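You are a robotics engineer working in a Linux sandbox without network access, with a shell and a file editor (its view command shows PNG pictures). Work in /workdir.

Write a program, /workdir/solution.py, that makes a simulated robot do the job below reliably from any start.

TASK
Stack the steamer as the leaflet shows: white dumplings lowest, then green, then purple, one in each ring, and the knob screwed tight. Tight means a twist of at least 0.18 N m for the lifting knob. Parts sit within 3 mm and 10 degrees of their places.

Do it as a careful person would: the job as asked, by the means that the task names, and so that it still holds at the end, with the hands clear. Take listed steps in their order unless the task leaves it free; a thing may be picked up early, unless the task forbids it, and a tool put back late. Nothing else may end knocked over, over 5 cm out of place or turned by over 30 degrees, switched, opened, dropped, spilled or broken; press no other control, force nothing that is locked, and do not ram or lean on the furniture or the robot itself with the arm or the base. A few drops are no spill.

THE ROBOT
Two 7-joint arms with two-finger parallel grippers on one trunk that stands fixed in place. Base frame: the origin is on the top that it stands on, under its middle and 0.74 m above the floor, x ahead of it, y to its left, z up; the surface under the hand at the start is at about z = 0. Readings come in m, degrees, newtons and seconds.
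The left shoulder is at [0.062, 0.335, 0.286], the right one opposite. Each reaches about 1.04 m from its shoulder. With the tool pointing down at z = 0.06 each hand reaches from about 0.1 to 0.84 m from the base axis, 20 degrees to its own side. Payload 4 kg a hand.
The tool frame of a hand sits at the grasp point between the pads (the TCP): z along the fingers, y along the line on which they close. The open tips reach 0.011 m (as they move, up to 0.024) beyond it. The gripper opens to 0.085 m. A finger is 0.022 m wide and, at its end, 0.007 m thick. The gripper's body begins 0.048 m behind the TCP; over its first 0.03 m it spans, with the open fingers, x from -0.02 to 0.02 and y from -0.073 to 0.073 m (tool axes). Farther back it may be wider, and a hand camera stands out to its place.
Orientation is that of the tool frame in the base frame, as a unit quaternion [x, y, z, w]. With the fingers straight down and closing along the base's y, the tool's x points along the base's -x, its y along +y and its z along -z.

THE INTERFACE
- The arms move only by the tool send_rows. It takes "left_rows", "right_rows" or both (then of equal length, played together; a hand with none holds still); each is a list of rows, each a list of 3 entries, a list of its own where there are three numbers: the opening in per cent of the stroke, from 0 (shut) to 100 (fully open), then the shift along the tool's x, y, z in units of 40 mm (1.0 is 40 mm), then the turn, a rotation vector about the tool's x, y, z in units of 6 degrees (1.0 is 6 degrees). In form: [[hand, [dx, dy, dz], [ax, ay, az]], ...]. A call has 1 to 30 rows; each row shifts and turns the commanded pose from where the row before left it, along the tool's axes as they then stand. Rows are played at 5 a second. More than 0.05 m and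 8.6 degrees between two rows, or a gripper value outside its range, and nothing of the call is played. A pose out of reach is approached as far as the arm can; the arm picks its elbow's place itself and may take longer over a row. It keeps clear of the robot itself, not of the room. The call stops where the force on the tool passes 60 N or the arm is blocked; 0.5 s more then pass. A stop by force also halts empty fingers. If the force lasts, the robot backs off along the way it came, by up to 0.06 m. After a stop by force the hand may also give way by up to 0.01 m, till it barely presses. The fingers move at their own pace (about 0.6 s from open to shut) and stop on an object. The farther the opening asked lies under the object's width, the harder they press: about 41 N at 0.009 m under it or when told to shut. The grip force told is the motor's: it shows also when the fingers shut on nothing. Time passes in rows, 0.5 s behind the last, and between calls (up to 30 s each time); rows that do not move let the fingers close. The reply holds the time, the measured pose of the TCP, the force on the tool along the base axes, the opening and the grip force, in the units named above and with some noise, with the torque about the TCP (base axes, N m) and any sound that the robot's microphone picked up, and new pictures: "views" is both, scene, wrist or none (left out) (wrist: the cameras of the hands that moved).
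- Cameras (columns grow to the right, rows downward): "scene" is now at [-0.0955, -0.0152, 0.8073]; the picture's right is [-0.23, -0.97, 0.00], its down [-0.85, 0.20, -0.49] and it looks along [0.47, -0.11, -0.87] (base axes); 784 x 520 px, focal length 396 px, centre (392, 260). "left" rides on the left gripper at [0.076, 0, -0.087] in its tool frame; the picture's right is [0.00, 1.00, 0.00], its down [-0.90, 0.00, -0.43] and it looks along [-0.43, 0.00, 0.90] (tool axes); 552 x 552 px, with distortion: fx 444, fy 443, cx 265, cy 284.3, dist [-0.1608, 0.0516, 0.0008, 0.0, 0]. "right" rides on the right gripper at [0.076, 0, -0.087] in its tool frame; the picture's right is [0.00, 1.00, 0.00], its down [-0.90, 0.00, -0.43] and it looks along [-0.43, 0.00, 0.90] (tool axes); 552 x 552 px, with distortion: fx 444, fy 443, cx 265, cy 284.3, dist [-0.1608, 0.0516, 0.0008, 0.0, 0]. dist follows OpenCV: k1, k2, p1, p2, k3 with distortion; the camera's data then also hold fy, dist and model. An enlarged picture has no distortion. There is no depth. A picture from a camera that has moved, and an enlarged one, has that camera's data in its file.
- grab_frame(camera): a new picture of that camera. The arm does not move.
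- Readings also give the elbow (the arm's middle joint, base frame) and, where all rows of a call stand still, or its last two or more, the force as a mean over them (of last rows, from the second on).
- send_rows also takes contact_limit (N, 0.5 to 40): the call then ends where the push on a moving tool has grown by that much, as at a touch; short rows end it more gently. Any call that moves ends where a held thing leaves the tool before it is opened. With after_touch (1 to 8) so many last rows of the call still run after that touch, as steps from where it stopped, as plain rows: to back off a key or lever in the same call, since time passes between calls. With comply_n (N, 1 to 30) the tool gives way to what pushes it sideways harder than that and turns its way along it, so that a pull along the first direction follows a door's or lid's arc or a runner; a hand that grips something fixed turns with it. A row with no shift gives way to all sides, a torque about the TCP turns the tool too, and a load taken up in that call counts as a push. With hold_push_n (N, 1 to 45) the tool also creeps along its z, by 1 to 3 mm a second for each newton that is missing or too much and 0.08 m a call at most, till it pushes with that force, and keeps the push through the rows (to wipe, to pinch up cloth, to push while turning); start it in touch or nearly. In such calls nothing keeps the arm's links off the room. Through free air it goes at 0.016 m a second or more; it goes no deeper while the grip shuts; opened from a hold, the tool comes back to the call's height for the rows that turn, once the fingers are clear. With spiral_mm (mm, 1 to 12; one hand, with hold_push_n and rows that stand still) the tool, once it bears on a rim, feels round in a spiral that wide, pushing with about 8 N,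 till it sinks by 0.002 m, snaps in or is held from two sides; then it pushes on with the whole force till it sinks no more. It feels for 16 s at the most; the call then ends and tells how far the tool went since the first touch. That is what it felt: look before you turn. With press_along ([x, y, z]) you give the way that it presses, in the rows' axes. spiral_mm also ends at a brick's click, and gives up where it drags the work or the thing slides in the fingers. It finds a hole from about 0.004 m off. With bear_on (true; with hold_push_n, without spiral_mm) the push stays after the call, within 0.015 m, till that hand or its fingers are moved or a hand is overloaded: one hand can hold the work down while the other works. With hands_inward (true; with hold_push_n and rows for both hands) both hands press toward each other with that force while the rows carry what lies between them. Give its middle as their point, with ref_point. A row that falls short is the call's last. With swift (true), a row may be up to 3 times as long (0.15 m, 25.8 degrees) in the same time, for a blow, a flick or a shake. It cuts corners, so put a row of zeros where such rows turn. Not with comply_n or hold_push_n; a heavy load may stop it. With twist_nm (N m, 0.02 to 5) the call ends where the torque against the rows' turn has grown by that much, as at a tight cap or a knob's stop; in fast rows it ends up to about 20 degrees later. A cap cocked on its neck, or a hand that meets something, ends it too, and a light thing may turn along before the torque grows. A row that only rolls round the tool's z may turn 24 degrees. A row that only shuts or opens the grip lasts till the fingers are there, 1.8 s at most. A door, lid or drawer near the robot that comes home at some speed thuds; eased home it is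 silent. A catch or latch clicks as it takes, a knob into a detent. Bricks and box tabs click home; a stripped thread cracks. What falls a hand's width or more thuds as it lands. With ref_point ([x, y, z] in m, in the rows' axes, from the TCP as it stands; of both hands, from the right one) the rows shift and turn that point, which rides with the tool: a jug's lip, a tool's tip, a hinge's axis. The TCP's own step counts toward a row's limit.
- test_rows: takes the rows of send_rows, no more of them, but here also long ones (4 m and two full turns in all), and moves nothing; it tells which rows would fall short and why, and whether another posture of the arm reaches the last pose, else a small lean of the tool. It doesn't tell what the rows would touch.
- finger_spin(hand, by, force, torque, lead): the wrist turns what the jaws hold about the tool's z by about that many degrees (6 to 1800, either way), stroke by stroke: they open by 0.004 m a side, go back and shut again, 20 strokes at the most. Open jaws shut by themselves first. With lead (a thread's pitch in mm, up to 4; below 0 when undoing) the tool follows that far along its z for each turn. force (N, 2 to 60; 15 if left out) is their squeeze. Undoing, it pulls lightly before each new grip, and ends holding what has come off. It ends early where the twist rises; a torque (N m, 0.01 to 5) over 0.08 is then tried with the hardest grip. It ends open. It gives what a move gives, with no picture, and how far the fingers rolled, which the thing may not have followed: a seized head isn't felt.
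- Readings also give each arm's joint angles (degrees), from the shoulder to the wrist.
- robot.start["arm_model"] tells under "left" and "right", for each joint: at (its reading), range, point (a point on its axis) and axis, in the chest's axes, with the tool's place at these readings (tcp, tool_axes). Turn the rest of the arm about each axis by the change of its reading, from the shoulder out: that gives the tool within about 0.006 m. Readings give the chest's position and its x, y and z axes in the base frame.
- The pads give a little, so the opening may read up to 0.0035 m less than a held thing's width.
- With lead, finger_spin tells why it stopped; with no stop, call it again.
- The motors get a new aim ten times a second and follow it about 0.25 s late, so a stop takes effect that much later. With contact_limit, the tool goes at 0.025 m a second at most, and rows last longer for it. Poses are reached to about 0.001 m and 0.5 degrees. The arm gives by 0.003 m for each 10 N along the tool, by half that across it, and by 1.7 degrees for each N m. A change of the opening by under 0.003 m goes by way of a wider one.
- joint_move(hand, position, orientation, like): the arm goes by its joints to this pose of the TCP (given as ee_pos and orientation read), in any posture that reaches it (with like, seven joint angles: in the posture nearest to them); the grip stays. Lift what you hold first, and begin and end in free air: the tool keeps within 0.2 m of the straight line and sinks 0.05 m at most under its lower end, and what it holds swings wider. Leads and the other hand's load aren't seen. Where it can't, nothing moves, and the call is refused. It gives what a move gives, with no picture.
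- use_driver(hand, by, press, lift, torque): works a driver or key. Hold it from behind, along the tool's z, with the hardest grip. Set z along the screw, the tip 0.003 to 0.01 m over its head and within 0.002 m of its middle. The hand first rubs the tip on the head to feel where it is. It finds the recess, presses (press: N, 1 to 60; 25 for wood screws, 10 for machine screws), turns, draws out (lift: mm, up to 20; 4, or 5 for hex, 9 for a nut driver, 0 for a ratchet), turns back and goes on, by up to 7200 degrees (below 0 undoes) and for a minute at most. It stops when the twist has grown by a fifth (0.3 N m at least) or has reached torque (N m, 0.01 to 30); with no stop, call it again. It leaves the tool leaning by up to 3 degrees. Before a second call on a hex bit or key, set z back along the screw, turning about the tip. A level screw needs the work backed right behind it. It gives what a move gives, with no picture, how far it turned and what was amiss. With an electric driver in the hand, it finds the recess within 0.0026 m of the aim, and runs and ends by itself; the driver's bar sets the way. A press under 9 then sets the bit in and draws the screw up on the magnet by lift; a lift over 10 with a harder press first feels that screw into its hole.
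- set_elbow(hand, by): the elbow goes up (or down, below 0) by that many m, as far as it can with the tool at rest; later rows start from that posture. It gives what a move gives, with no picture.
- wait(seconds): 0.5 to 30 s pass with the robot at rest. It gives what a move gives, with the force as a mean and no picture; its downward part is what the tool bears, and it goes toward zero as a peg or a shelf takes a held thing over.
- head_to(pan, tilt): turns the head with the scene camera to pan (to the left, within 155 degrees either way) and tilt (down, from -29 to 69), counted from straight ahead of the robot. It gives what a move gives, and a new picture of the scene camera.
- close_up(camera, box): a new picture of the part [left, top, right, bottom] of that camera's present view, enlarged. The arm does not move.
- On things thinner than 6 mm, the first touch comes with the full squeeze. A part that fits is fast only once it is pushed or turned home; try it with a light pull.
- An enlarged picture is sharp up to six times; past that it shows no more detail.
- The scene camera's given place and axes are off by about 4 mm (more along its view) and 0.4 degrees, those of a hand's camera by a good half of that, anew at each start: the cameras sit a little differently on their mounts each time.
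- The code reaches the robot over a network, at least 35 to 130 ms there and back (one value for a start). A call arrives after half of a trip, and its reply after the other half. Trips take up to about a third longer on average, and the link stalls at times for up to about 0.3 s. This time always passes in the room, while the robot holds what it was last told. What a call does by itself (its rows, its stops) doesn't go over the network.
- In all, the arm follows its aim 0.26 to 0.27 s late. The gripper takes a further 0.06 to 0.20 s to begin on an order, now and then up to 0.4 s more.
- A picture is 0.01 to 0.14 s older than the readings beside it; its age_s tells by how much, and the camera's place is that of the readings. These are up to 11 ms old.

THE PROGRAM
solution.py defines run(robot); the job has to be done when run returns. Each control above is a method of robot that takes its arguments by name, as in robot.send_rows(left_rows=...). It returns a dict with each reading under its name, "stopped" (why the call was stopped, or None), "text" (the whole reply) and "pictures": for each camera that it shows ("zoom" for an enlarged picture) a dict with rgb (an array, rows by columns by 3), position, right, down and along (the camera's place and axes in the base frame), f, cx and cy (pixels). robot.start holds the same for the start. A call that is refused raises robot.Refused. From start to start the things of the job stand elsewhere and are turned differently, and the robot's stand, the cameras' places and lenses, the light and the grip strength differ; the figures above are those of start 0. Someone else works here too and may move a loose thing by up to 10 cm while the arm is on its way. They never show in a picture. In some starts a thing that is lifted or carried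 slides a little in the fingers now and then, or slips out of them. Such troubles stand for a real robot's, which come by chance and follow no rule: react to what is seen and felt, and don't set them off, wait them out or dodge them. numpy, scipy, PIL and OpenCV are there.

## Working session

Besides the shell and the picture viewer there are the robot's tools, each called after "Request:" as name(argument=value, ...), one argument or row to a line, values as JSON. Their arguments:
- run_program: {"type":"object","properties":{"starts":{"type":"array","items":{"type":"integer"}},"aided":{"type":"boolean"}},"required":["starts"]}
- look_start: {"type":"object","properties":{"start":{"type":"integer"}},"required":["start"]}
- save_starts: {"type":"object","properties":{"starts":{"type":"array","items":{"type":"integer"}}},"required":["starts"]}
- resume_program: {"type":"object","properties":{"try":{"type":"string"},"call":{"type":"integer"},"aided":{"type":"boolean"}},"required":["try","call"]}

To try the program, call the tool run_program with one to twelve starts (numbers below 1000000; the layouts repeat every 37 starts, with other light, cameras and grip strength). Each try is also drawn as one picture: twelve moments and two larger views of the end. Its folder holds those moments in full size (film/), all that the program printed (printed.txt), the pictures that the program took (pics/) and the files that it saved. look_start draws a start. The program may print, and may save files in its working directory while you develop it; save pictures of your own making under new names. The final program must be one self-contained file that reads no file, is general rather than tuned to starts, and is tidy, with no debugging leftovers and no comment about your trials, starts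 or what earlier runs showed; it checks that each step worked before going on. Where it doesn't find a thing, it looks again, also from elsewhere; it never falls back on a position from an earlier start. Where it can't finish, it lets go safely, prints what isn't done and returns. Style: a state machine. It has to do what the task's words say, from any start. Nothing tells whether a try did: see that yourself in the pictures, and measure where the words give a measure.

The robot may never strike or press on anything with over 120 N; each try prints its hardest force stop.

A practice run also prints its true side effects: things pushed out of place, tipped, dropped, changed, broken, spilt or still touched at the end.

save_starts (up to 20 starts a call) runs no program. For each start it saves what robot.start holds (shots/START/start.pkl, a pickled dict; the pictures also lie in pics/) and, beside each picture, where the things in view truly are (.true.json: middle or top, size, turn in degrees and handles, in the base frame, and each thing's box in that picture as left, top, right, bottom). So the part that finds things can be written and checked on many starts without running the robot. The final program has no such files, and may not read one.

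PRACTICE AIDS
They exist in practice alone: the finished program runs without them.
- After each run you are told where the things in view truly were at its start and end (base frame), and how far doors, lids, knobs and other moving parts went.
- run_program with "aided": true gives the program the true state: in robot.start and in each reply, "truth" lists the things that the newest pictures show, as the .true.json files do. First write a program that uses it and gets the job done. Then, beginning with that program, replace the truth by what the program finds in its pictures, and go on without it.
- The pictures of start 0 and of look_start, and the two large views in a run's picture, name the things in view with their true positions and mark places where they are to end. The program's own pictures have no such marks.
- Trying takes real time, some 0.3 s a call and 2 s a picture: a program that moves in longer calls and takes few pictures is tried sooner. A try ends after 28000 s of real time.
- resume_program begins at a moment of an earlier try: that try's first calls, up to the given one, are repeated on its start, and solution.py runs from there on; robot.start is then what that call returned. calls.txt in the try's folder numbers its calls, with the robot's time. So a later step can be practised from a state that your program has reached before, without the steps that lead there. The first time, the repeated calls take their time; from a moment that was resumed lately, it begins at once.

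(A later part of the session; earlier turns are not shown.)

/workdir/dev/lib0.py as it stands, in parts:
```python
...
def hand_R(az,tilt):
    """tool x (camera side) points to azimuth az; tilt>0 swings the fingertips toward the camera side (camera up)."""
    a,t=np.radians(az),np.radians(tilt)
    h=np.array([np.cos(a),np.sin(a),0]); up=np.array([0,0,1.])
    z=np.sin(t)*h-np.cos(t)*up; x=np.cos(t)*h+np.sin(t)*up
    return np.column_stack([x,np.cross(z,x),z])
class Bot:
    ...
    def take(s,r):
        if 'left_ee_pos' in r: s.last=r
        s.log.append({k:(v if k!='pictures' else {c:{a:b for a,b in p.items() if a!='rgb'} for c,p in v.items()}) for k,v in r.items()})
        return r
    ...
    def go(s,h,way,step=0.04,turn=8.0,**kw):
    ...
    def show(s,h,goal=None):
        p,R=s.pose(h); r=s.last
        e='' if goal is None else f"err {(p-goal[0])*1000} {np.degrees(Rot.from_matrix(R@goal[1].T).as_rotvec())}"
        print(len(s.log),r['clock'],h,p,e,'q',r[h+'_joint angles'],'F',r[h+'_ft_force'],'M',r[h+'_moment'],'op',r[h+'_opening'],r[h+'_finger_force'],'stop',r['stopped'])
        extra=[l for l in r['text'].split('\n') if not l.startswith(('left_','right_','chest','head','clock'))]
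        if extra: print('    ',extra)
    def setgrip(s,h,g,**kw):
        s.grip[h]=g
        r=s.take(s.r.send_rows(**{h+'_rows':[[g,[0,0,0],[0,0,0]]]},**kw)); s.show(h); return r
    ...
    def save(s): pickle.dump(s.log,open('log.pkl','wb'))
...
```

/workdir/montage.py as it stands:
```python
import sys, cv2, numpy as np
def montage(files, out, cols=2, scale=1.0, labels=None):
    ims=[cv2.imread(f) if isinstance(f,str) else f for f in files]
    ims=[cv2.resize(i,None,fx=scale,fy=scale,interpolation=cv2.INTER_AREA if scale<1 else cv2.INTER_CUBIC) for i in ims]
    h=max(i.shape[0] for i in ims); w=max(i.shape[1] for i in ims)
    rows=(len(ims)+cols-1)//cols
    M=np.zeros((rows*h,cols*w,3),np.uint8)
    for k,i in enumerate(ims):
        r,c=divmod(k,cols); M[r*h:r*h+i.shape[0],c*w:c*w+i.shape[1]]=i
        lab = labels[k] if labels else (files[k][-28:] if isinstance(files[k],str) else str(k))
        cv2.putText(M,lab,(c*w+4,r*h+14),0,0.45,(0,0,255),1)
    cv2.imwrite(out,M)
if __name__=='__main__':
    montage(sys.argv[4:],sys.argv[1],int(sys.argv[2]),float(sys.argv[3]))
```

View /workdir/tmp/m1.png

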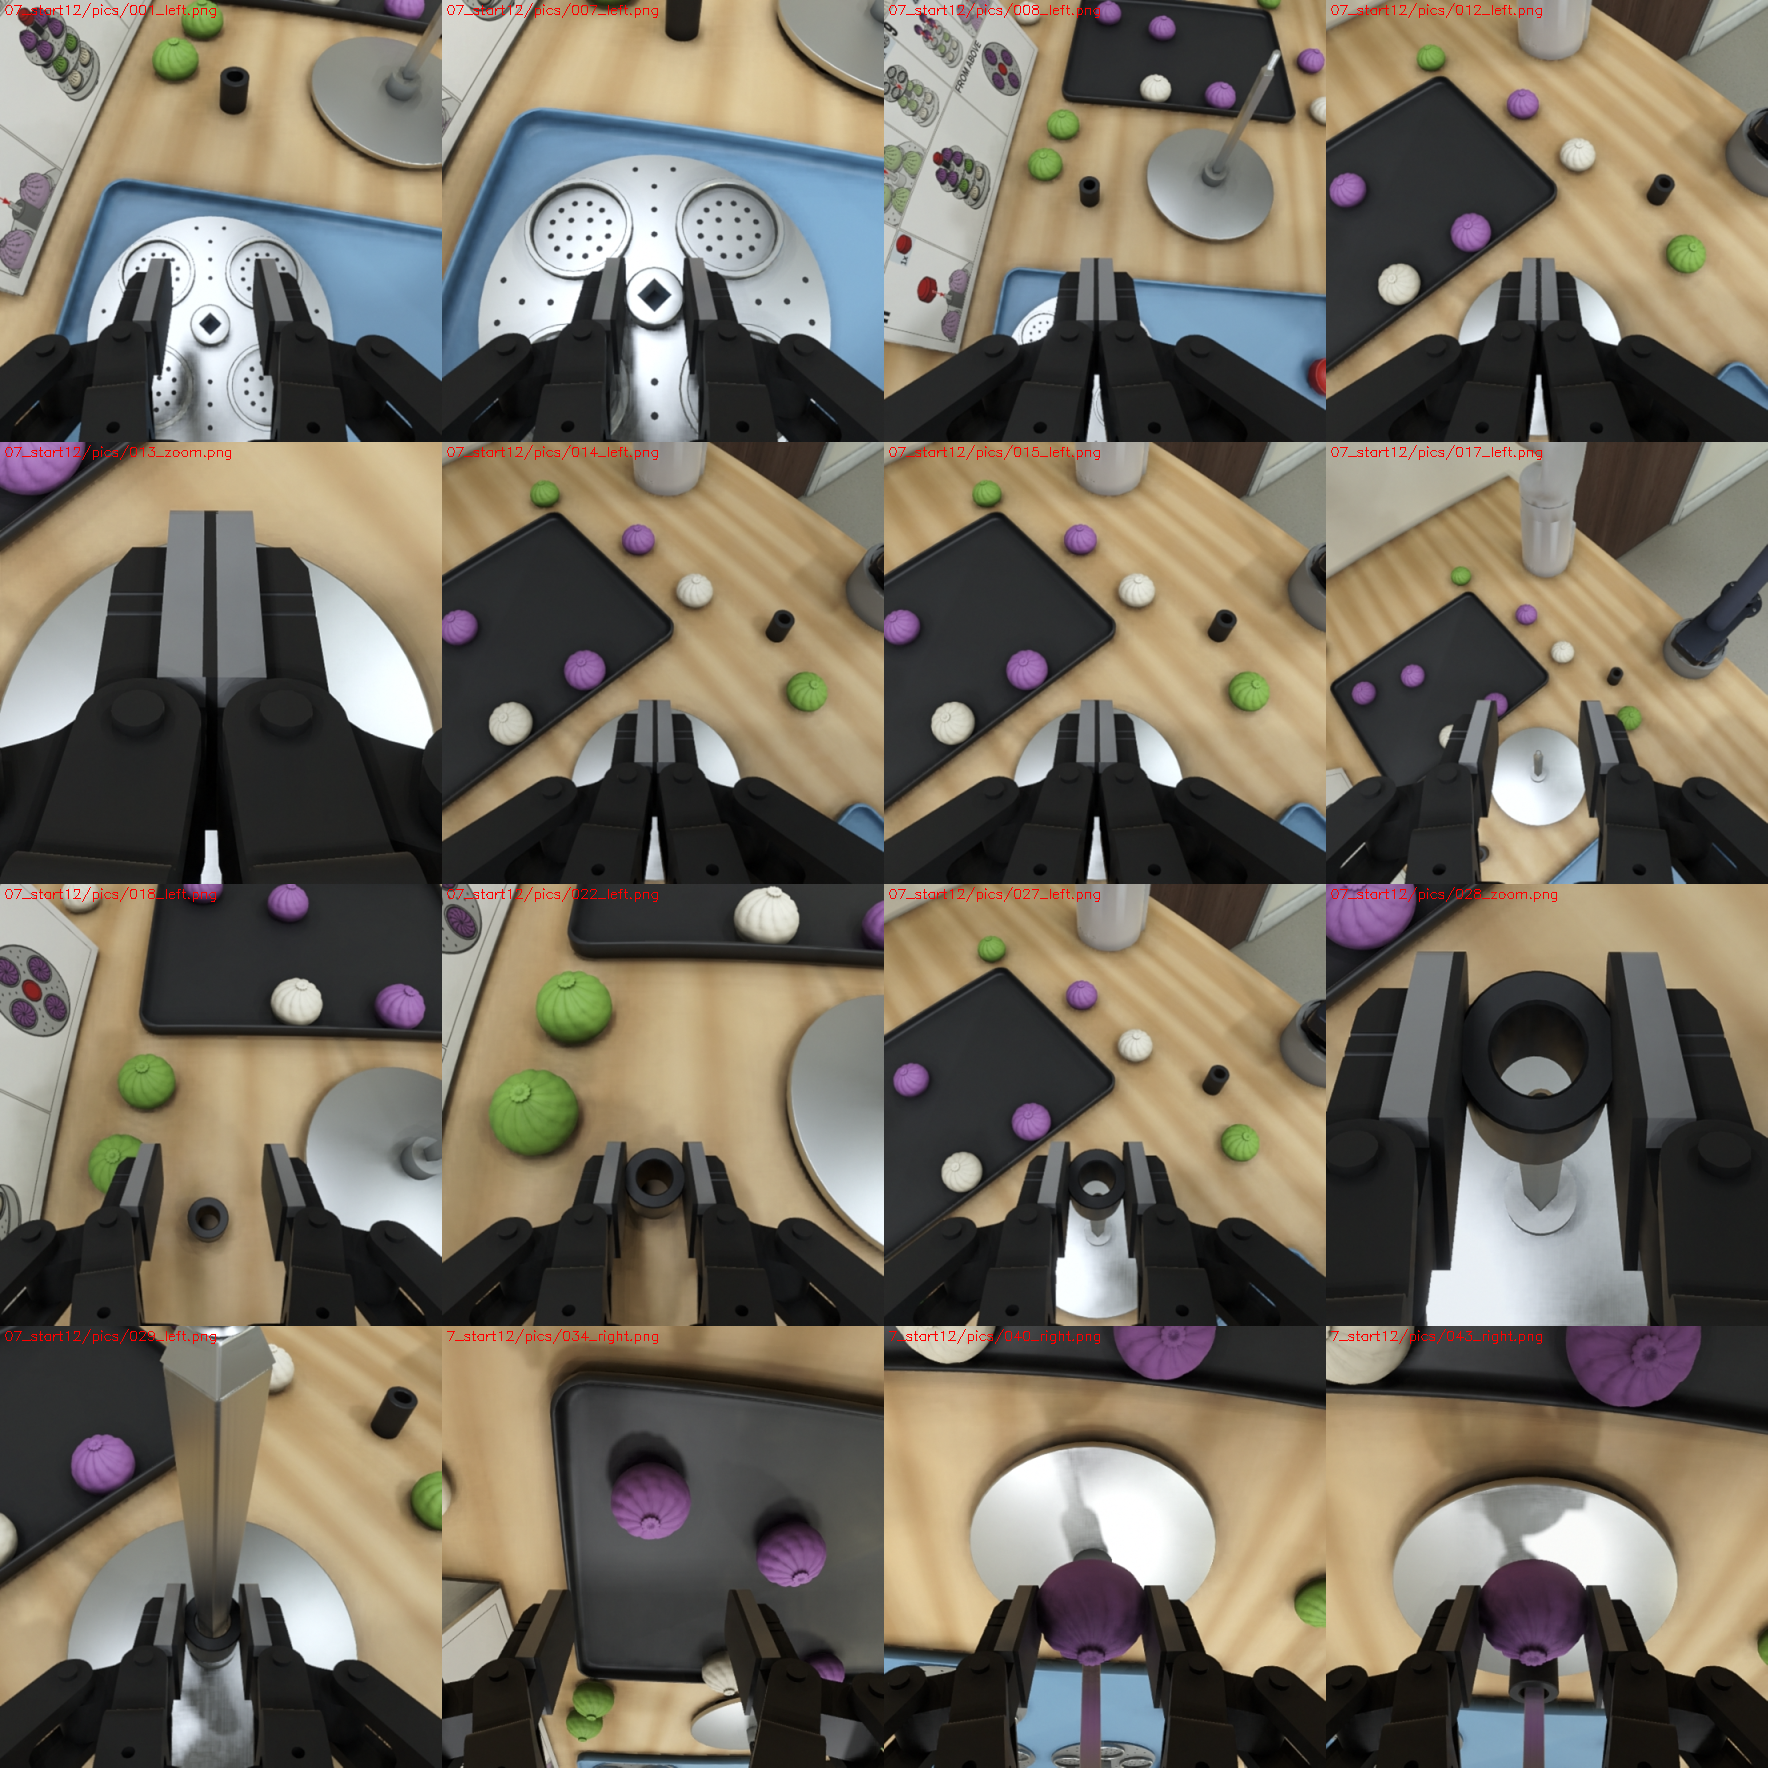

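```bash
cd /workdir; cat > dev/e5.py <<'E'
def run(robot):
    b=Bot(robot); up=np.array([0,0,1.])
    C=np.array([-0.011,0,0.024])
    first=True
    for s,hh,tilt,g in ((0,0.002,50,0),(0.004,0.001,50,0),(0.007,0.001,50,0),(-0.003,0.001,50,0),(0.004,0.001,50,20)):
        t=[t for t in b.last['truth'] if 'plate' in t['name'] and t['centre'][1]<0.27][0]; print('CASE',s,hh,tilt,g,t)
        az=t['yaw']+315
        H=np.array([*t['centre'][:2],0.006+hh])+s*np.array([np.cos(np.radians(az)),np.sin(np.radians(az)),0])
        b.grip['left']=36
        R=hand_R(az,tilt); p=H-R@C
        if first: b.go('left',[(p+0.2*up,R),(p+0.03*up,R)]); first=False
        b.go('left',[(p+0.02*up,R)])
        b.go('left',[(p,R)],step=0.01,contact_limit=6)
        b.setgrip('left',g)
        b.take(robot.wait(seconds=0.5)); b.show('left')
        b.go('left',[(p+0.01*up,R)],step=0.003,views='wrist')
        b.take(robot.wait(seconds=1.5)); b.show('left')
        b.go('left',[(p+0.05*up,R)],step=0.04,views='wrist')
        print([t for t in b.last['truth'] if 'plate' in t['name'] and t['centre'][1]<0.27])
        b.go('left',[(p+0.002*up,R)],step=0.02,contact_limit=6)
        b.setgrip('left',36)
        b.go('left',[(p+0.03*up,R)])
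    b.save()
E
cat > show.sh <<'E'
#!/bin/bash
d=${1:-$(ls -d runs/* | tail -1)}
sed -e "s/\"\(left\|right\) joints allow[^\"]*\",\? \?//" -e 's/ q \[[^]]*\]//' $d/printed.txt | grep -v '^ *\[\]$' | cut -c1-${2:-230}
E
chmod +x show.sh; cat dev/lib0.py dev/kin0.py dev/e5.py > solution.py
```

```text
(no output)
```

Request:
run_program(
  starts=[7],
  aided=true,
)

```text
start 7: the program ran to its end; ended at 69 s after 51 calls; force stops 0; side effects: none; picture: runs/008_start7/film.png
truly, at the start (base frame, m): steamer stand middle [0.363, -0.016, 0.093], turned -88.0 degrees; steaming plate middle [0.466, 0.362, 0.013], turned -70.0 degrees; white dumpling middle [0.414, -0.241, 0.019], turned -31.0 degrees; white dumpling middle [0.508, -0.446, 0.015], turned -59.0 degrees; white dumpling middle [0.513, -0.055, 0.015], turned -43.0 degrees; white dumpling middle [0.467, -0.164, 0.019], turned 19.0 degrees; spacer sleeve middle [0.284, 0.2, 0.02], turned 162.0 degrees; steaming plate middle [0.466, 0.196, 0.013], turned -35.0 degrees; green dumpling middle [0.233, -0.07, 0.015], turned -51.0 degrees; green dumpling middle [0.334, -0.146, 0.019], turned -127.0 degrees; green dumpling middle [0.378, -0.417, 0.015], turned -115.0 degrees; green dumpling middle [0.18, -0.28, 0.015], turned -72.0 degrees; spacer sleeve middle [0.207, 0.07, 0.016], turned -98.0 degrees; steaming plate middle [0.3, 0.362, 0.013], turned -90.0 degrees; purple dumpling middle [0.514, 0.045, 0.015], turned -131.0 degrees; purple dumpling middle [0.167, -0.164, 0.015], turned -122.0 degrees
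truly, at the end (base frame, m): steamer stand middle [0.363, -0.016, 0.093], turned -88.0 degrees; steaming plate middle [0.466, 0.362, 0.013], turned -70.0 degrees; white dumpling middle [0.414, -0.241, 0.019], turned -31.0 degrees; white dumpling middle [0.508, -0.446, 0.015], turned -59.0 degrees; white dumpling middle [0.513, -0.055, 0.015], turned -43.0 degrees; white dumpling middle [0.467, -0.164, 0.019], turned 19.0 degrees; spacer sleeve middle [0.284, 0.2, 0.02], turned 162.0 degrees; steaming plate middle [0.47, 0.199, 0.013], turned -34.0 degrees; green dumpling middle [0.233, -0.07, 0.015], turned -51.0 degrees; green dumpling middle [0.334, -0.146, 0.019], turned -127.0 degrees; green dumpling middle [0.378, -0.417, 0.015], turned -115.0 degrees; green dumpling middle [0.18, -0.28, 0.015], turned -72.0 degrees; spacer sleeve middle [0.207, 0.07, 0.016], turned -98.0 degrees; steaming plate middle [0.3, 0.362, 0.013], turned -90.0 degrees; purple dumpling middle [0.514, 0.045, 0.015], turned -131.0 degrees; purple dumpling middle [0.167, -0.164, 0.015], turned -122.0 degrees
1] q [-37.5, 55.2, -29.8, 118.6, -57.7, 30.4, 152.6] F [0.0, -0.8, -0.5] M [0.0, 0.01, 0.04] op 0.0305 0.0 stop None
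     ["left joints allow a turn about the tool's z of: [140.0, -340.0]"]
43 58.6 left [0.4702 0.2039 0.032 ] err [ 0.5957 -0.28    1.1466] [ 0.008  -0.0762 -0.2194] q [-37.8, 58.4, -30.5, 118.1, -58.5, 28.1, 155.0] F [0.2, 0.4, 0.2] M [0.01, 0.03, -0.02] op 0.0305 0.0 stop None
     ["left joints allow a turn about the tool's z of: [140.0, -340.0]"]
44 59.8 left [0.47   0.2038 0.0321]  q [-37.8, 58.3, -30.5, 118.2, -58.5, 28.2, 154.9] F [-0.6, 0.1, 0.9] M [-0.02, -0.06, -0.04] op 0.0218 22.3 stop None
     ["left joints allow a turn about the tool's z of: [140.0, -340.0]"]
45 60.8 left [0.47   0.2038 0.0321]  q [-37.8, 58.3, -30.5, 118.1, -58.5, 28.2, 154.9] F [0.5, 0.1, 0.2] M [-0.01, 0.0, -0.01] op 0.0218 21.8 stop None
46 62.0 left [0.4699 0.2052 0.0404] err [ 0.2957  1.02   -0.4534] [ 0.1486 -0.0038  0.294 ] q [-38.1, 56.9, -30.6, 118.7, -58.6, 28.5, 154.0] F [0.5, 0.9, -1.6] M [0.06, -0.01, 0.03] op 0.0218 21.8 stop None
     ["left joints allow a turn about the tool's z of: [140.0, -340.0]"]
47 64.0 left [0.4699 0.2053 0.0409]  q [-38.1, 56.8, -30.6, 118.7, -58.5, 28.6, 153.9] F [0.7, 0.0, -1.5] M [0.01, -0.01, 0.03] op 0.0218 22.0 stop None
48 64.8 left [0.471  0.2037 0.0808] err [ 1.3957 -0.48   -0.0534] [ 0.2511  0.0554 -0.1776] q [-36.3, 49.7, -28.6, 118.8, -56.7, 34.3, 147.9] F [-0.4, 0.0, -2.4] M [-0.01, -0.04, 0.01] op 0.0218 22.3 stop None
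     ["left joints allow a turn about the tool's z of: [150.0, -340.0]"]
[{'name': 'steaming plate', 'centre': [0.472, 0.197, 0.061], 'size': [0.144, 0.144, 0.017], 'yaw': -34.0, 'tilt': 0, 'foot_top_z': [0.052, 0.07]}]
49 67.3 left [0.4689 0.2052 0.0335] err [-0.7043  1.02    0.6466] [-0.4098  0.1245  0.3004] q [-38.4, 58.4, -30.5, 118.5, -59.1, 28.5, 155.5] F [0.3, 0.7, -1.8] M [0.03, 0.02, 0.01] op 0.0218 22.6 stop None
     ["left joints allow a turn about the tool's z of: [140.0, -340.0]"]
50 68.4 left [0.4688 0.2052 0.0335]  q [-38.4, 58.4, -30.5, 118.5, -59.1, 28.5, 155.5] F [0.2, -0.6, 0.0] M [-0.01, 0.0, -0.01] op 0.0305 0.0 stop None
     ["left joints allow a turn about the tool's z of: [140.0, -340.0]"]
51 69.2 left [0.4694 0.2039 0.062 ] err [-0.2043 -0.28    1.1466] [ 0.0741  0.004  -0.2503] q [-37.3, 53.1, -29.8, 118.9, -57.2, 31.5, 150.6] F [-0.4, -0.2, 0.9] M [0.01, -0.02, -0.05] op 0.0305 0.0 stop None
     ["left joints allow a turn about the tool's z of: [140.0, -340.0]"]
```

```bash
cd /workdir; d=$(ls -d runs/* | tail -1); ./show.sh;  python3 montage.py tmp/m1.png 4 0.7 $(ls $d/pics/*.png | tail -n +4 | grep -v scene | head -16)
```

```text
CASE 0 0.002 50 0 {'name': 'steaming plate', 'centre': [0.466, 0.196, 0.013], 'size': [0.144, 0.144, 0.017], 'yaw': -35.0, 'tilt': 0, 'foot_top_z': [0.004, 0.021]}
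1 4.4 left [0.4639 0.2073 0.0614] err [-0.1353  0.1575 -0.4534] [-0.2074 -0.1488  0.084 ] F [0.1, 0.3, 0.1] M [-0.02, 0.02, 0.01] op 0.0304 0.0 stop None
2 5.2 left [0.4639 0.2071 0.0529] err [-0.1353 -0.0425  1.0466] [-0.1036 -0.1004 -0.0266] F [-0.6, 0.7, -0.1] M [0.04, -0.01, 0.0] op 0.0304 0.0 stop None
3 6.6 left [0.4643 0.2065 0.0322] err [ 0.2647 -0.6425  0.3466] [ 0.5058  0.4641 -0.074 ] F [0.3, -0.2, 0.1] M [-0.01, 0.0, -0.03] op 0.0304 0.0 stop None
4 7.7 left [0.4641 0.2067 0.0321]  F [0.0, 0.4, -0.2] M [-0.02, -0.04, 0.01] op 0.0219 37.5 stop None
5 8.8 left [0.464  0.2067 0.0321]  F [-0.1, -0.4, -0.3] M [0.07, -0.03, 0.0] op 0.0219 38.3 stop None
6 10.1 left [0.4634 0.2071 0.0415] err [-0.6353 -0.0425 -0.3534] [ 0.0427 -0.0877 -0.0207] F [0.2, 0.6, -1.3] M [0.02, 0.0, -0.01] op 0.0219 38.0 stop None
7 12.2 left [0.4635 0.207  0.0414]  F [0.6, -0.7, -1.6] M [0.05, 0.02, 0.02] op 0.0219 37.6 stop None
8 13.2 left [0.4635 0.2066 0.0836] err [-0.5353 -0.5425  1.7466] [-0.0369 -0.0209 -0.0578] F [-0.3, -0.2, -2.1] M [0.06, 0.0, 0.01] op 0.0219 37.6 stop None
[{'name': 'steaming plate', 'centre': [0.466, 0.196, 0.064], 'size': [0.144, 0.144, 0.017], 'yaw': -35.0, 'tilt': 1, 'foot_top_z': [0.054, 0.073]}]
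9 15.7 left [0.465  0.2094 0.0332] err [ 0.9647  2.2575 -0.6534] [-0.074   0.0102  0.0218] F [-0.5, 0.3, -1.7] M [0.02, -0.02, -0.02] op 0.0219 37.7 stop None
10 16.7 left [0.465  0.2093 0.0328]  F [-0.5, 0.2, 0.5] M [0.02, 0.0, 0.02] op 0.0302 0.0 stop None
11 17.6 left [0.4633 0.2072 0.0618] err [-0.7353  0.0575 -0.0534] [-0.1407 -0.0693  0.0529] F [0.1, 0.6, 0.1] M [-0.05, 0.0, -0.05] op 0.0302 0.1 stop None
CASE 0.004 0.001 50 0 {'name': 'steaming plate', 'centre': [0.467, 0.198, 0.013], 'size': [0.144, 0.144, 0.017], 'yaw': -35.0, 'tilt': 0, 'foot_top_z': [0.004, 0.021]}
12 18.4 left [0.4661 0.204  0.0512] err [ 0.3701 -1.2033  0.3466] [-0.435  -0.0214  0.0226] F [-0.7, 0.7, 0.7] M [0.02, 0.02, -0.04] op 0.0302 0.1 stop None
13 19.8 left [0.4667 0.2061 0.0306] err [ 0.9701  0.8967 -0.2534] [ 0.0738 -0.0505  0.046 ] F [0.6, 0.2, 0.1] M [-0.02, 0.02, -0.02] op 0.0302 0.0 stop None
14 21.0 left [0.4666 0.2052 0.0308]  F [0.3, 0.1, 1.7] M [-0.01, 0.06, -0.03] op 0.0221 37.3 stop None
15 22.0 left [0.4666 0.2053 0.0308]  F [0.0, -0.4, 2.8] M [-0.03, 0.08, 0.05] op 0.0221 37.5 stop None
16 23.4 left [0.465  0.2047 0.0402] err [-0.7299 -0.5033 -0.6534] [ 0.1891 -0.0749 -0.0147] F [-0.2, -0.5, -0.6] M [0.01, -0.01, 0.02] op 0.0221 37.8 stop None
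17 25.4 left [0.4651 0.2047 0.04  ]  F [-1.0, 0.0, -1.7] M [0.0, -0.04, 0.02] op 0.0221 37.3 stop None
18 26.4 left [0.465  0.2048 0.0809] err [-0.7299 -0.4033  0.0466] [ 0.0359 -0.0096 -0.2353] F [-1.1, 0.2, -1.7] M [0.0, 0.03, 0.0] op 0.0221 37.9 stop None
[{'name': 'steaming plate', 'centre': [0.466, 0.198, 0.062], 'size': [0.144, 0.144, 0.017], 'yaw': -35.0, 'tilt': 0, 'foot_top_z': [0.054, 0.071]}]
19 28.9 left [0.4672 0.2062 0.0316] err [ 1.4701  0.9967 -1.2534] [ 0.0367 -0.0194  0.1256] F [0.1, 0.8, -1.9] M [-0.01, 0.02, -0.02] op 0.0221 38.0 stop None
20 30.4 left [0.4672 0.206  0.0312]  F [-0.5, -0.6, -0.7] M [-0.01, 0.0, 0.01] op 0.0314 0.1 stop None
21 31.2 left [0.4667 0.2049 0.0609] err [ 0.9701 -0.3033  0.0466] [ 0.0669  0.0275 -0.1684] F [0.0, 0.0, 0.4] M [0.01, -0.01, 0.0] op 0.0314 0.2 stop None
CASE 0.007 0.001 50 0 {'name': 'steaming plate', 'centre': [0.468, 0.199, 0.013], 'size': [0.144, 0.144, 0.017], 'yaw': -35.0, 'tilt': 0, 'foot_top_z': [0.004, 0.021]}
22 31.9 left [0.4676 0.2035 0.0517] err [0.3492 0.2511 0.8466] [-0.1164  0.0458 -0.0948] F [0.0, 0.0, -0.5] M [0.0, 0.0, -0.01] op 0.0314 0.1 stop None
23 33.3 left [0.4662 0.2032 0.0312] err [-1.0508 -0.0489  0.3466] [-0.1535  0.077  -0.0153] F [0.4, 0.2, -0.1] M [-0.01, -0.04, 0.02] op 0.0314 0.2 stop None
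24 34.3 left [0.4662 0.2033 0.0313]  F [0.0, 0.1, -0.4] M [0.02, -0.07, 0.0] op 0.0217 38.1 stop None
25 35.3 left [0.4661 0.2032 0.0313]  F [-0.5, 0.7, -0.1] M [-0.01, -0.07, 0.0] op 0.0217 37.8 stop None
26 36.7 left [0.467  0.2027 0.0418] err [-0.2508 -0.5489  0.9466] [-0.1595  0.1452  0.131 ] F [-0.2, 0.2, -1.8] M [0.01, 0.0, 0.0] op 0.0217 37.3 stop None
27 38.8 left [0.467  0.2027 0.0417]  F [0.4, -0.1, -1.1] M [0.02, 0.01, -0.01] op 0.0217 38.3 stop None
28 39.5 left [0.4658 0.2035 0.0795] err [-1.4508  0.2511 -1.3534] [ 0.4283 -0.3389 -0.246 ] F [-0.5, 0.3, -1.8] M [-0.06, 0.0, 0.01] op 0.0217 37.9 stop None
[{'name': 'steaming plate', 'centre': [0.467, 0.199, 0.06], 'size': [0.144, 0.144, 0.017], 'yaw': -35.0, 'tilt': 1, 'foot_top_z': [0.051, 0.07]}]
29 42.0 left [0.4686 0.2033 0.032 ] err [ 1.3492  0.0511 -0.8534] [0.0907 0.2065 0.0263] F [0.2, 0.3, -2.1] M [-0.01, 0.0, 0.01] op 0.0217 37.5 stop None
30 43.1 left [0.4685 0.2032 0.0329]  F [0.6, 0.5, 1.4] M [0.03, -0.04, 0.03] op 0.0308 0.0 stop None
31 43.9 left [0.4675 0.2031 0.0613] err [ 0.2492 -0.1489  0.4466] [0.2809 0.11   0.1673] F [-0.1, 0.9, -0.3] M [-0.01, 0.0, 0.02] op 0.0308 0.1 stop None
CASE -0.003 0.001 50 0 {'name': 'steaming plate', 'centre': [0.469, 0.199, 0.013], 'size': [0.144, 0.144, 0.017], 'yaw': -35.0, 'tilt': 0, 'foot_top_z': [0.004, 0.021]}
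32 44.7 left [0.4665 0.2144 0.0503] err [-0.0143  1.3031 -0.5534] [0.2141 0.0305 0.1983] F [-0.6, -0.3, -0.3] M [0.0, -0.01, -0.03] op 0.0308 0.0 stop None
33 46.0 left [0.4662 0.2127 0.0318] err [-0.3143 -0.3969  0.9466] [-0.3801  0.1407 -0.419 ] F [0.2, -0.8, -0.4] M [-0.05, 0.04, 0.02] op 0.0308 0.1 stop None
34 47.0 left [0.4665 0.2128 0.0317]  F [-0.3, 0.6, 0.5] M [0.01, -0.03, 0.02] op 0.022 37.8 stop None
35 48.0 left [0.4665 0.2127 0.0317]  F [0.4, 0.1, -0.4] M [-0.01, -0.07, -0.02] op 0.022 37.9 stop None
36 49.4 left [0.4666 0.2121 0.0413] err [ 0.0857 -0.9969  0.4466] [-0.1056  0.3712  0.0316] F [-0.3, 0.3, -1.3] M [-0.01, 0.0, 0.0] op 0.022 38.2 stop None
37 51.5 left [0.4666 0.2123 0.0411]  F [-0.2, -0.3, -1.0] M [0.01, -0.02, 0.04] op 0.022 37.4 stop None
38 52.2 left [0.4657 0.2131 0.0801] err [-0.8143  0.0031 -0.7534] [-0.0241 -0.1672  0.0104] F [-0.2, 0.1, -1.0] M [-0.03, 0.02, -0.01] op 0.022 37.6 stop None
[{'name': 'steaming plate', 'centre': [0.468, 0.199, 0.061], 'size': [0.144, 0.144, 0.017], 'yaw': -34.0, 'tilt': 0, 'foot_top_z': [0.052, 0.07]}]
39 54.7 left [0.4679 0.2125 0.0329] err [ 1.3857 -0.5969  0.0466] [-0.0612 -0.1361  0.09  ] F [-0.5, -1.1, -1.8] M [0.04, 0.03, -0.03] op 0.022 37.4 stop None
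40 55.6 left [0.4682 0.2117 0.0328]  F [1.6, 0.0, -0.5] M [0.0, -0.02, -0.02] op 0.0305 0.1 stop None
41 56.5 left [0.4644 0.2129 0.0611] err [-2.1143 -0.1969  0.2466] [0.0847 0.2747 0.1726] F [-0.5, 0.2, 0.0] M [0.04, 0.0, 0.03] op 0.0305 0.0 stop None
CASE 0.004 0.001 50 20 {'name': 'steaming plate', 'centre': [0.471, 0.197, 0.013], 'size': [0.144, 0.144, 0.017], 'yaw': -34.0, 'tilt': 0, 'foot_top_z': [0.004, 0.021]}
42 57.3 left [0.4695 0.205  0.0496] err [-0.1043  0.82   -1.2534] [ 0.0881 -0.1423 -0.1821] F [0.0, -0.8, -0.5] M [0.0, 0.01, 0.04] op 0.0305 0.0 stop None
43 58.6 left [0.4702 0.2039 0.032 ] err [ 0.5957 -0.28    1.1466] [ 0.008  -0.0762 -0.2194] F [0.2, 0.4, 0.2] M [0.01, 0.03, -0.02] op 0.0305 0.0 stop None
44 59.8 left [0.47   0.2038 0.0321]  F [-0.6, 0.1, 0.9] M [-0.02, -0.06, -0.04] op 0.0218 22.3 stop None
45 60.8 left [0.47   0.2038 0.0321]  F [0.5, 0.1, 0.2] M [-0.01, 0.0, -0.01] op 0.0218 21.8 stop None
46 62.0 left [0.4699 0.2052 0.0404] err [ 0.2957  1.02   -0.4534] [ 0.1486 -0.0038  0.294 ] F [0.5, 0.9, -1.6] M [0.06, -0.01, 0.03] op 0.0218 21.8 stop None
47 64.0 left [0.4699 0.2053 0.0409]  F [0.7, 0.0, -1.5] M [0.01, -0.01, 0.03] op 0.0218 22.0 stop None
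48 64.8 left [0.471  0.2037 0.0808] err [ 1.3957 -0.48   -0.0534] [ 0.2511  0.0554 -0.1776] F [-0.4, 0.0, -2.4] M [-0.01, -0.04, 0.01] op 0.0218 22.3 stop None
[{'name': 'steaming plate', 'centre': [0.472, 0.197, 0.061], 'size': [0.144, 0.144, 0.017], 'yaw': -34.0, 'tilt': 0, 'foot_top_z': [0.052, 0.07]}]
49 67.3 left [0.4689 0.2052 0.0335] err [-0.7043  1.02    0.6466] [-0.4098  0.1245  0.3004] F [0.3, 0.7, -1.8] M [0.03, 0.02, 0.01] op 0.0218 22.6 stop None
50 68.4 left [0.4688 0.2052 0.0335]  F [0.2, -0.6, 0.0] M [-0.01, 0.0, -0.01] op 0.0305 0.0 stop None
51 69.2 left [0.4694 0.2039 0.062 ] err [-0.2043 -0.28    1.1466] [ 0.0741  0.004  -0.2503] F [-0.4, -0.2, 0.9] M [0.01, -0.02, -0.05] op 0.0305 0.0 stop None
```

```bash
cd /workdir; cat > dev/e6.py <<'E'
def run(robot):
    b=Bot(robot); up=np.array([0,0,1.])
    C=np.array([-0.011,0,0.024])
    first=True
    for s,hh,tilt,g,step in ((0.004,0.0015,50,0,0.008),(0.0,0.002,50,0,0.04),(0.004,0.0015,50,0,0.04)):
        t=[t for t in b.last['truth'] if 'plate' in t['name'] and t['centre'][1]<0.27][0]; print('CASE',s,hh,tilt,g,t)
        az=t['yaw']+315
        H=np.array([*t['centre'][:2],0.006+hh])+s*np.array([np.cos(np.radians(az)),np.sin(np.radians(az)),0])
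        b.grip['left']=36
        R=hand_R(az,tilt); p=H-R@C
        if first: b.go('left',[(p+0.2*up,R),(p+0.03*up,R)]); first=False
        b.go('left',[(p+0.02*up,R)])
        b.go('left',[(p,R)],step=0.01,contact_limit=6)
        b.setgrip('left',g)
        r=b.go('left',[(p+0.16*up,R)],step=step,views='wrist')
        print([t for t in b.last['truth'] if 'plate' in t['name'] and t['centre'][1]<0.27])
        if not r['stopped']:
            b.go('left',[(p+0.01*up,R)])
            b.go('left',[(p+0.002*up,R)],step=0.02,contact_limit=6)
        b.setgrip('left',36)
        b.go('left',[(p+0.03*up,R)])
    print()
    print('.'*1500)
E
cat dev/lib0.py dev/kin0.py dev/e6.py > solution.py
```

```text
(no output)
```

Request:
run_program(
  starts=[12,10,14],
  aided=true,
)

```text
start 12: the program ran to its end; ended at 35 s after 25 calls; force stops 0; side effects: none; picture: runs/009_start12/film.png
truly, at the start (base frame, m): steamer stand middle [0.344, -0.016, 0.093], turned -85.0 degrees; steaming plate middle [0.466, 0.362, 0.013], turned -70.0 degrees; white dumpling middle [0.178, -0.147, 0.015], turned -92.0 degrees; white dumpling middle [0.411, -0.145, 0.019], turned -120.0 degrees; white dumpling middle [0.522, -0.445, 0.015], turned -126.0 degrees; white dumpling middle [0.612, -0.299, 0.015], turned 94.0 degrees; spacer sleeve middle [0.479, 0.018, 0.016], turned -175.0 degrees; steaming plate middle [0.466, 0.196, 0.013], turned -35.0 degrees; green dumpling middle [0.175, 0.011, 0.015], turned 162.0 degrees; green dumpling middle [0.522, -0.076, 0.015], turned 38.0 degrees; green dumpling middle [0.218, -0.4, 0.015], turned 139.0 degrees; green dumpling middle [0.534, -0.016, 0.015], turned -92.0 degrees; spacer sleeve middle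 [0.143, -0.055, 0.016], turned -155.0 degrees; steaming plate middle [0.3, 0.362, 0.013], turned -90.0 degrees; purple dumpling middle [0.486, -0.303, 0.019], turned 21.0 degrees; purple dumpling middle [0.326, -0.144, 0.019], turned 29.0 degrees
truly, at the end (base frame, m): steamer stand middle [0.344, -0.016, 0.093], turned -85.0 degrees; steaming plate middle [0.466, 0.362, 0.013], turned -70.0 degrees; white dumpling middle [0.178, -0.147, 0.015], turned -92.0 degrees; white dumpling middle [0.411, -0.145, 0.019], turned -120.0 degrees; white dumpling middle [0.522, -0.445, 0.015], turned -126.0 degrees; white dumpling middle [0.612, -0.299, 0.015], turned 94.0 degrees; spacer sleeve middle [0.479, 0.018, 0.016], turned -175.0 degrees; steaming plate middle [0.467, 0.195, 0.013], turned -35.0 degrees; green dumpling middle [0.175, 0.011, 0.015], turned 162.0 degrees; green dumpling middle [0.522, -0.076, 0.015], turned 38.0 degrees; green dumpling middle [0.218, -0.4, 0.015], turned 139.0 degrees; green dumpling middle [0.534, -0.016, 0.015], turned -92.0 degrees; spacer sleeve middle [0.143, -0.055, 0.016], turned -155.0 degrees; steaming plate middle [0.3, 0.362, 0.013], turned -90.0 degrees; purple dumpling middle [0.486, -0.303, 0.019], turned 21.0 degrees; purple dumpling middle [0.326, -0.144, 0.019], turned 29.0 degrees
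-0.3301  0.0172  0.2728] q [-25.0, 52.4, -11.6, 118.9, -71.2, 43.4, 164.8] F [-0.5, 0.2, -1.4] M [0.03, 0.01, -0.04] op 0.0219 35.1 stop None
     ["left joints allow a turn about the tool's z of: [140.0, -340.0]"]
23 33.4 left [0.4661 0.202  0.034 ] err [ 0.3701 -1.2033  0.6466] [ 0.1831 -0.0066  0.1317] q [-24.7, 53.1, -11.8, 119.0, -71.9, 42.5, 165.7] F [0.6, -0.5, -1.6] M [-0.01, 0.0, 0.04] op 0.0219 35.4 stop None
     ["left joints allow a turn about the tool's z of: [140.0, -340.0]"]
24 34.6 left [0.4661 0.2023 0.034 ]  q [-24.7, 53.1, -11.8, 119.0, -71.9, 42.5, 165.7] F [-0.1, -0.3, 0.2] M [0.0, 0.01, 0.01] op 0.0312 0.1 stop None
     ["left joints allow a turn about the tool's z of: [140.0, -340.0]"]
25 35.4 left [0.4651 0.2037 0.0611] err [-0.6299  0.4967 -0.2534] [-0.2584  0.0384 -0.2657] q [-24.7, 49.1, -11.3, 119.2, -68.6, 45.0, 161.0] F [0.1, 0.5, 0.2] M [0.04, 0.03, 0.03] op 0.0312 0.1 stop None
     ["left joints allow a turn about the tool's z of: [140.0, -340.0]"]

.........................................................................................................................................................................................................................................................................................................................................................................................................................................................................................................................................................................................................................................................................................................................................................................................................................................................................................................................................................................................................................................................................................................................................................................................................................................................................................................................................................................................................................................................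...................................................................................................

start 10: the program ran to its end; ended at 36 s after 25 calls; force stops 0; side effects: none; picture: runs/009_start10/film.png
truly, at the start (base frame, m): steamer stand middle [0.354, -0.021, 0.093], turned -84.0 degrees; steaming plate middle [0.466, 0.362, 0.013], turned -70.0 degrees; white dumpling middle [0.127, -0.205, 0.015], turned 93.0 degrees; white dumpling middle [0.383, -0.321, 0.019], turned 101.0 degrees; white dumpling middle [0.267, -0.159, 0.019], turned -177.0 degrees; white dumpling middle [0.362, -0.174, 0.019], turned -81.0 degrees; spacer sleeve middle [0.253, 0.227, 0.02], turned 87.0 degrees; steaming plate middle [0.466, 0.196, 0.013], turned -35.0 degrees; green dumpling middle [0.13, -0.004, 0.015], turned -126.0 degrees; green dumpling middle [0.489, -0.153, 0.019], turned 74.0 degrees; green dumpling middle [0.551, -0.395, 0.015], turned -1.0 degrees; green dumpling middle [0.203, -0.049, 0.015], turned -141.0 degrees; spacer sleeve middle [0.275, 0.179, 0.02], turned -120.0 degrees; steaming plate middle [0.3, 0.362, 0.013], turned -90.0 degrees; purple dumpling middle [0.405, -0.252, 0.019], turned 165.0 degrees; purple dumpling middle [0.436, -0.443, 0.015], turned -163.0 degrees
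truly, at the end (base frame, m): steamer stand middle [0.354, -0.021, 0.093], turned -84.0 degrees; steaming plate middle [0.466, 0.362, 0.013], turned -70.0 degrees; white dumpling middle [0.127, -0.205, 0.015], turned 93.0 degrees; white dumpling middle [0.383, -0.321, 0.019], turned 101.0 degrees; white dumpling middle [0.267, -0.159, 0.019], turned -177.0 degrees; white dumpling middle [0.362, -0.174, 0.019], turned -81.0 degrees; spacer sleeve middle [0.253, 0.227, 0.02], turned 87.0 degrees; steaming plate middle [0.468, 0.2, 0.013], turned -35.0 degrees; green dumpling middle [0.13, -0.004, 0.015], turned -126.0 degrees; green dumpling middle [0.489, -0.153, 0.019], turned 74.0 degrees; green dumpling middle [0.551, -0.395, 0.015], turned -1.0 degrees; green dumpling middle [0.203, -0.049, 0.015], turned -141.0 degrees; spacer sleeve middle [0.275, 0.179, 0.02], turned -120.0 degrees; steaming plate middle [0.3, 0.362, 0.013], turned -90.0 degrees; purple dumpling middle [0.405, -0.252, 0.019], turned 165.0 degrees; purple dumpling middle [0.436, -0.443, 0.015], turned -163.0 degrees
074   0.0102  0.0218] q [-33.1, 54.9, -23.0, 118.5, -63.5, 34.9, 159.1] F [-0.3, 0.1, -1.0] M [0.02, 0.01, 0.01] op 0.0219 26.2 stop None
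     ["left joints allow a turn about the tool's z of: [140.0, -340.0]"]
23 33.6 left [0.4664 0.2068 0.0333] err [ 0.6701  0.5967 -0.0534] [-0.0556  0.1936  0.0203] q [-33.3, 55.8, -22.9, 118.2, -63.5, 34.6, 159.6] F [0.2, -0.4, -1.3] M [-0.05, 0.02, 0.03] op 0.0219 25.5 stop None
     ["left joints allow a turn about the tool's z of: [140.0, -340.0]"]
24 34.6 left [0.4665 0.2073 0.0333]  q [-33.3, 55.7, -22.9, 118.1, -63.4, 34.6, 159.5] F [-0.7, 0.7, -0.6] M [0.01, -0.02, -0.01] op 0.0311 0.0 stop None
     ["left joints allow a turn about the tool's z of: [140.0, -340.0]"]
25 35.5 left [0.4636 0.205  0.0622] err [-2.1299 -1.2033  0.8466] [0.1035 0.0601 0.0945] q [-33.0, 51.0, -22.9, 119.5, -62.1, 36.6, 155.6] F [0.6, -0.2, 0.0] M [0.01, -0.02, -0.01] op 0.0311 0.0 stop None
     ["left joints allow a turn about the tool's z of: [140.0, -340.0]"]

............................................................................................................................................................................................................................................................................................................................................................................................................................................................................................................................................................................................................................................................................................................................................................................................................................................................................................................................................................................................................................................................................................................................................................................................................................................................................................................................................................................................................................................................................................................................................................

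start 14: the program ran to its end; ended at 36 s after 25 calls; force stops 0; side effects: none; picture: runs/009_start14/film.png
truly, at the start (base frame, m): steamer stand middle [0.361, -0.023, 0.093], turned -87.0 degrees; steaming plate middle [0.466, 0.362, 0.013], turned -70.0 degrees; white dumpling middle [0.233, 0.03, 0.015], turned -78.0 degrees; white dumpling middle [0.099, -0.175, 0.015], turned 107.0 degrees; white dumpling middle [0.498, -0.084, 0.015], turned 106.0 degrees; white dumpling middle [0.152, -0.088, 0.015], turned -171.0 degrees; spacer sleeve middle [0.53, 0.017, 0.016], turned 76.0 degrees; steaming plate middle [0.466, 0.196, 0.013], turned -35.0 degrees; green dumpling middle [0.133, 0.042, 0.015], turned -92.0 degrees; green dumpling middle [0.475, -0.452, 0.015], turned 96.0 degrees; green dumpling middle [0.416, -0.321, 0.019], turned -131.0 degrees; green dumpling middle [0.132, -0.253, 0.015], turned -19.0 degrees; spacer sleeve middle [0.472, 0.016, 0.016], turned 20.0 degrees; steaming plate middle [0.3, 0.362, 0.013], turned -90.0 degrees; purple dumpling middle [0.477, -0.2, 0.019], turned -169.0 degrees; purple dumpling middle [0.289, -0.426, 0.015], turned -78.0 degrees
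truly, at the end (base frame, m): steamer stand middle [0.361, -0.023, 0.093], turned -87.0 degrees; steaming plate middle [0.466, 0.362, 0.013], turned -70.0 degrees; white dumpling middle [0.233, 0.03, 0.015], turned -78.0 degrees; white dumpling middle [0.099, -0.175, 0.015], turned 107.0 degrees; white dumpling middle [0.498, -0.084, 0.015], turned 106.0 degrees; white dumpling middle [0.152, -0.088, 0.015], turned -171.0 degrees; spacer sleeve middle [0.53, 0.017, 0.016], turned 76.0 degrees; steaming plate middle [0.467, 0.196, 0.013], turned -35.0 degrees; green dumpling middle [0.133, 0.042, 0.015], turned -92.0 degrees; green dumpling middle [0.475, -0.452, 0.015], turned 96.0 degrees; green dumpling middle [0.416, -0.321, 0.019], turned -131.0 degrees; green dumpling middle [0.132, -0.253, 0.015], turned -19.0 degrees; spacer sleeve middle [0.472, 0.016, 0.016], turned 20.0 degrees; steaming plate middle [0.3, 0.362, 0.013], turned -90.0 degrees; purple dumpling middle [0.477, -0.2, 0.019], turned -169.0 degrees; purple dumpling middle [0.289, -0.426, 0.015], turned -78.0 degrees
6] [-0.372  -0.345   0.0795] q [-38.2, 56.8, -30.4, 118.8, -57.7, 29.6, 154.2] F [-0.6, 0.0, -1.4] M [0.03, 0.01, -0.02] op 0.022 25.1 stop None
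     ["left joints allow a turn about the tool's z of: [140.0, -340.0]"]
23 33.7 left [0.4657 0.204  0.0325] err [-0.0299 -0.2033 -0.8534] [0.2013 0.1768 0.1301] q [-37.6, 57.9, -30.1, 118.4, -57.6, 28.6, 154.4] F [0.6, 0.1, -2.2] M [0.01, 0.01, -0.01] op 0.022 24.5 stop None
     ["left joints allow a turn about the tool's z of: [140.0, -340.0]"]
24 34.7 left [0.4656 0.204  0.0326]  q [-37.6, 57.9, -30.1, 118.4, -57.6, 28.6, 154.4] F [0.2, 0.7, 0.4] M [0.01, -0.01, 0.02] op 0.0306 0.0 stop None
     ["left joints allow a turn about the tool's z of: [140.0, -340.0]"]
25 35.6 left [0.465  0.2046 0.0619] err [-0.7299  0.3967  0.5466] [-0.0437  0.0572 -0.2723] q [-36.9, 52.9, -28.9, 118.8, -56.3, 32.8, 150.7] F [0.6, 0.1, 0.5] M [-0.07, -0.01, 0.0] op 0.0306 0.0 stop None
     ["left joints allow a turn about the tool's z of: [140.0, -340.0]"]

............................................................................................................................................................................................................................................................................................................................................................................................................................................................................................................................................................................................................................................................................................................................................................................................................................................................................................................................................................................................................................................................................................................................................................................................................................................................................................................................................................................................................................................................................................................................................................
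```

```bash
cd /workdir; for d in $(ls -d runs/* | tail -3); do echo $d; stat -c %y $d/film.png; ./show.sh $d 330 | grep -A1 "^\[\|stopped" | grep -v "^--" | cut -c1-250; done
```

```text
runs/009_start10
1970-01-01 00:00:00.000000000 +0000
[{'name': 'steaming plate', 'centre': [0.467, 0.196, 0.172], 'size': [0.144, 0.144, 0.017], 'yaw': -35.0, 'tilt': 0, 'foot_top_z': [0.163, 0.182]}]
6 14.0 left [0.4646 0.2026 0.0379] err [-0.1299 -0.6033 -3.4534] [-0.1955 -0.2853 -0.2086] F [-1.0, -0.5, -0.5] M [0.04, 0.0, 0.0] op 0.022 25.5 stop None
[{'name': 'steaming plate', 'centre': [0.464, 0.201, 0.172], 'size': [0.144, 0.144, 0.017], 'yaw': -35.0, 'tilt': 1, 'foot_top_z': [0.163, 0.182]}]
14 23.2 left [0.4679 0.2083 0.0408] err [ 2.8647 -0.8425 -1.0534] [ 0.1283 -0.2227 -0.13  ] F [0.4, -0.3, -2.3] M [0.01, 0.06, 0.03] op 0.0221 25.7 stop None
[{'name': 'steaming plate', 'centre': [0.465, 0.198, 0.173], 'size': [0.144, 0.144, 0.017], 'yaw': -35.0, 'tilt': 0, 'foot_top_z': [0.164, 0.182]}]
22 32.7 left [0.4661 0.2052 0.0392] err [ 0.3701 -1.0033 -2.1534] [-0.074   0.0102  0.0218] F [-0.3, 0.1, -1.0] M [0.02, 0.01, 0.01] op 0.0219 26.2 stop None
runs/009_start12
1970-01-01 00:00:00.000000000 +0000
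[{'name': 'steaming plate', 'centre': [0.465, 0.195, 0.172], 'size': [0.144, 0.144, 0.017], 'yaw': -36.0, 'tilt': 0, 'foot_top_z': [0.163, 0.181]}]
6 14.0 left [0.4666 0.2038 0.0412] err [ 1.8701  0.5967 -0.1534] [-0.0809  0.0884 -0.1929] F [-0.2, -1.1, -0.6] M [0.08, 0.0, -0.02] op 0.022 34.8 stop None
[{'name': 'steaming plate', 'centre': [0.465, 0.197, 0.174], 'size': [0.144, 0.144, 0.017], 'yaw': -35.0, 'tilt': 0, 'foot_top_z': [0.165, 0.183]}]
14 23.2 left [0.464  0.2076 0.0411] err [-0.0353 -0.5425 -0.7534] [-0.219  -0.4105  0.3001] F [-0.4, 0.0, -1.1] M [0.0, 0.0, 0.04] op 0.022 34.7 stop None
[{'name': 'steaming plate', 'centre': [0.466, 0.196, 0.172], 'size': [0.144, 0.144, 0.017], 'yaw': -35.0, 'tilt': 0, 'foot_top_z': [0.164, 0.181]}]
22 32.5 left [0.4667 0.2032 0.0404] err [ 0.9701 -0.0033 -0.9534] [-0.3301  0.0172  0.2728] F [-0.5, 0.2, -1.4] M [0.03, 0.01, -0.04] op 0.0219 35.1 stop None
runs/009_start14
1970-01-01 00:00:00.000000000 +0000
[{'name': 'steaming plate', 'centre': [0.467, 0.195, 0.171], 'size': [0.144, 0.144, 0.017], 'yaw': -35.0, 'tilt': 1, 'foot_top_z': [0.162, 0.181]}]
6 14.0 left [0.4637 0.2026 0.0411] err [-1.0299 -0.6033 -0.2534] [ 0.2005  0.1867 -0.2308] F [-0.7, 0.0, -0.9] M [0.04, -0.02, 0.06] op 0.0219 25.0 stop None
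[{'name': 'steaming plate', 'centre': [0.465, 0.196, 0.174], 'size': [0.144, 0.144, 0.017], 'yaw': -35.0, 'tilt': 0, 'foot_top_z': [0.165, 0.183]}]
14 23.2 left [0.4666 0.2058 0.041 ] err [ 1.5647 -1.3425 -0.8534] [-0.1592 -0.2529  0.0544] F [0.3, -0.6, -2.7] M [0.02, -0.04, -0.03] op 0.0221 25.1 stop None
[{'name': 'steaming plate', 'centre': [0.467, 0.196, 0.172], 'size': [0.144, 0.144, 0.017], 'yaw': -36.0, 'tilt': 1, 'foot_top_z': [0.163, 0.182]}]
22 32.7 left [0.4658 0.204  0.0427] err [ 0.0701 -0.2033  1.3466] [-0.372  -0.345   0.0795] F [-0.6, 0.0, -1.4] M [0.03, 0.01, -0.02] op 0.022 25.1 stop None
```

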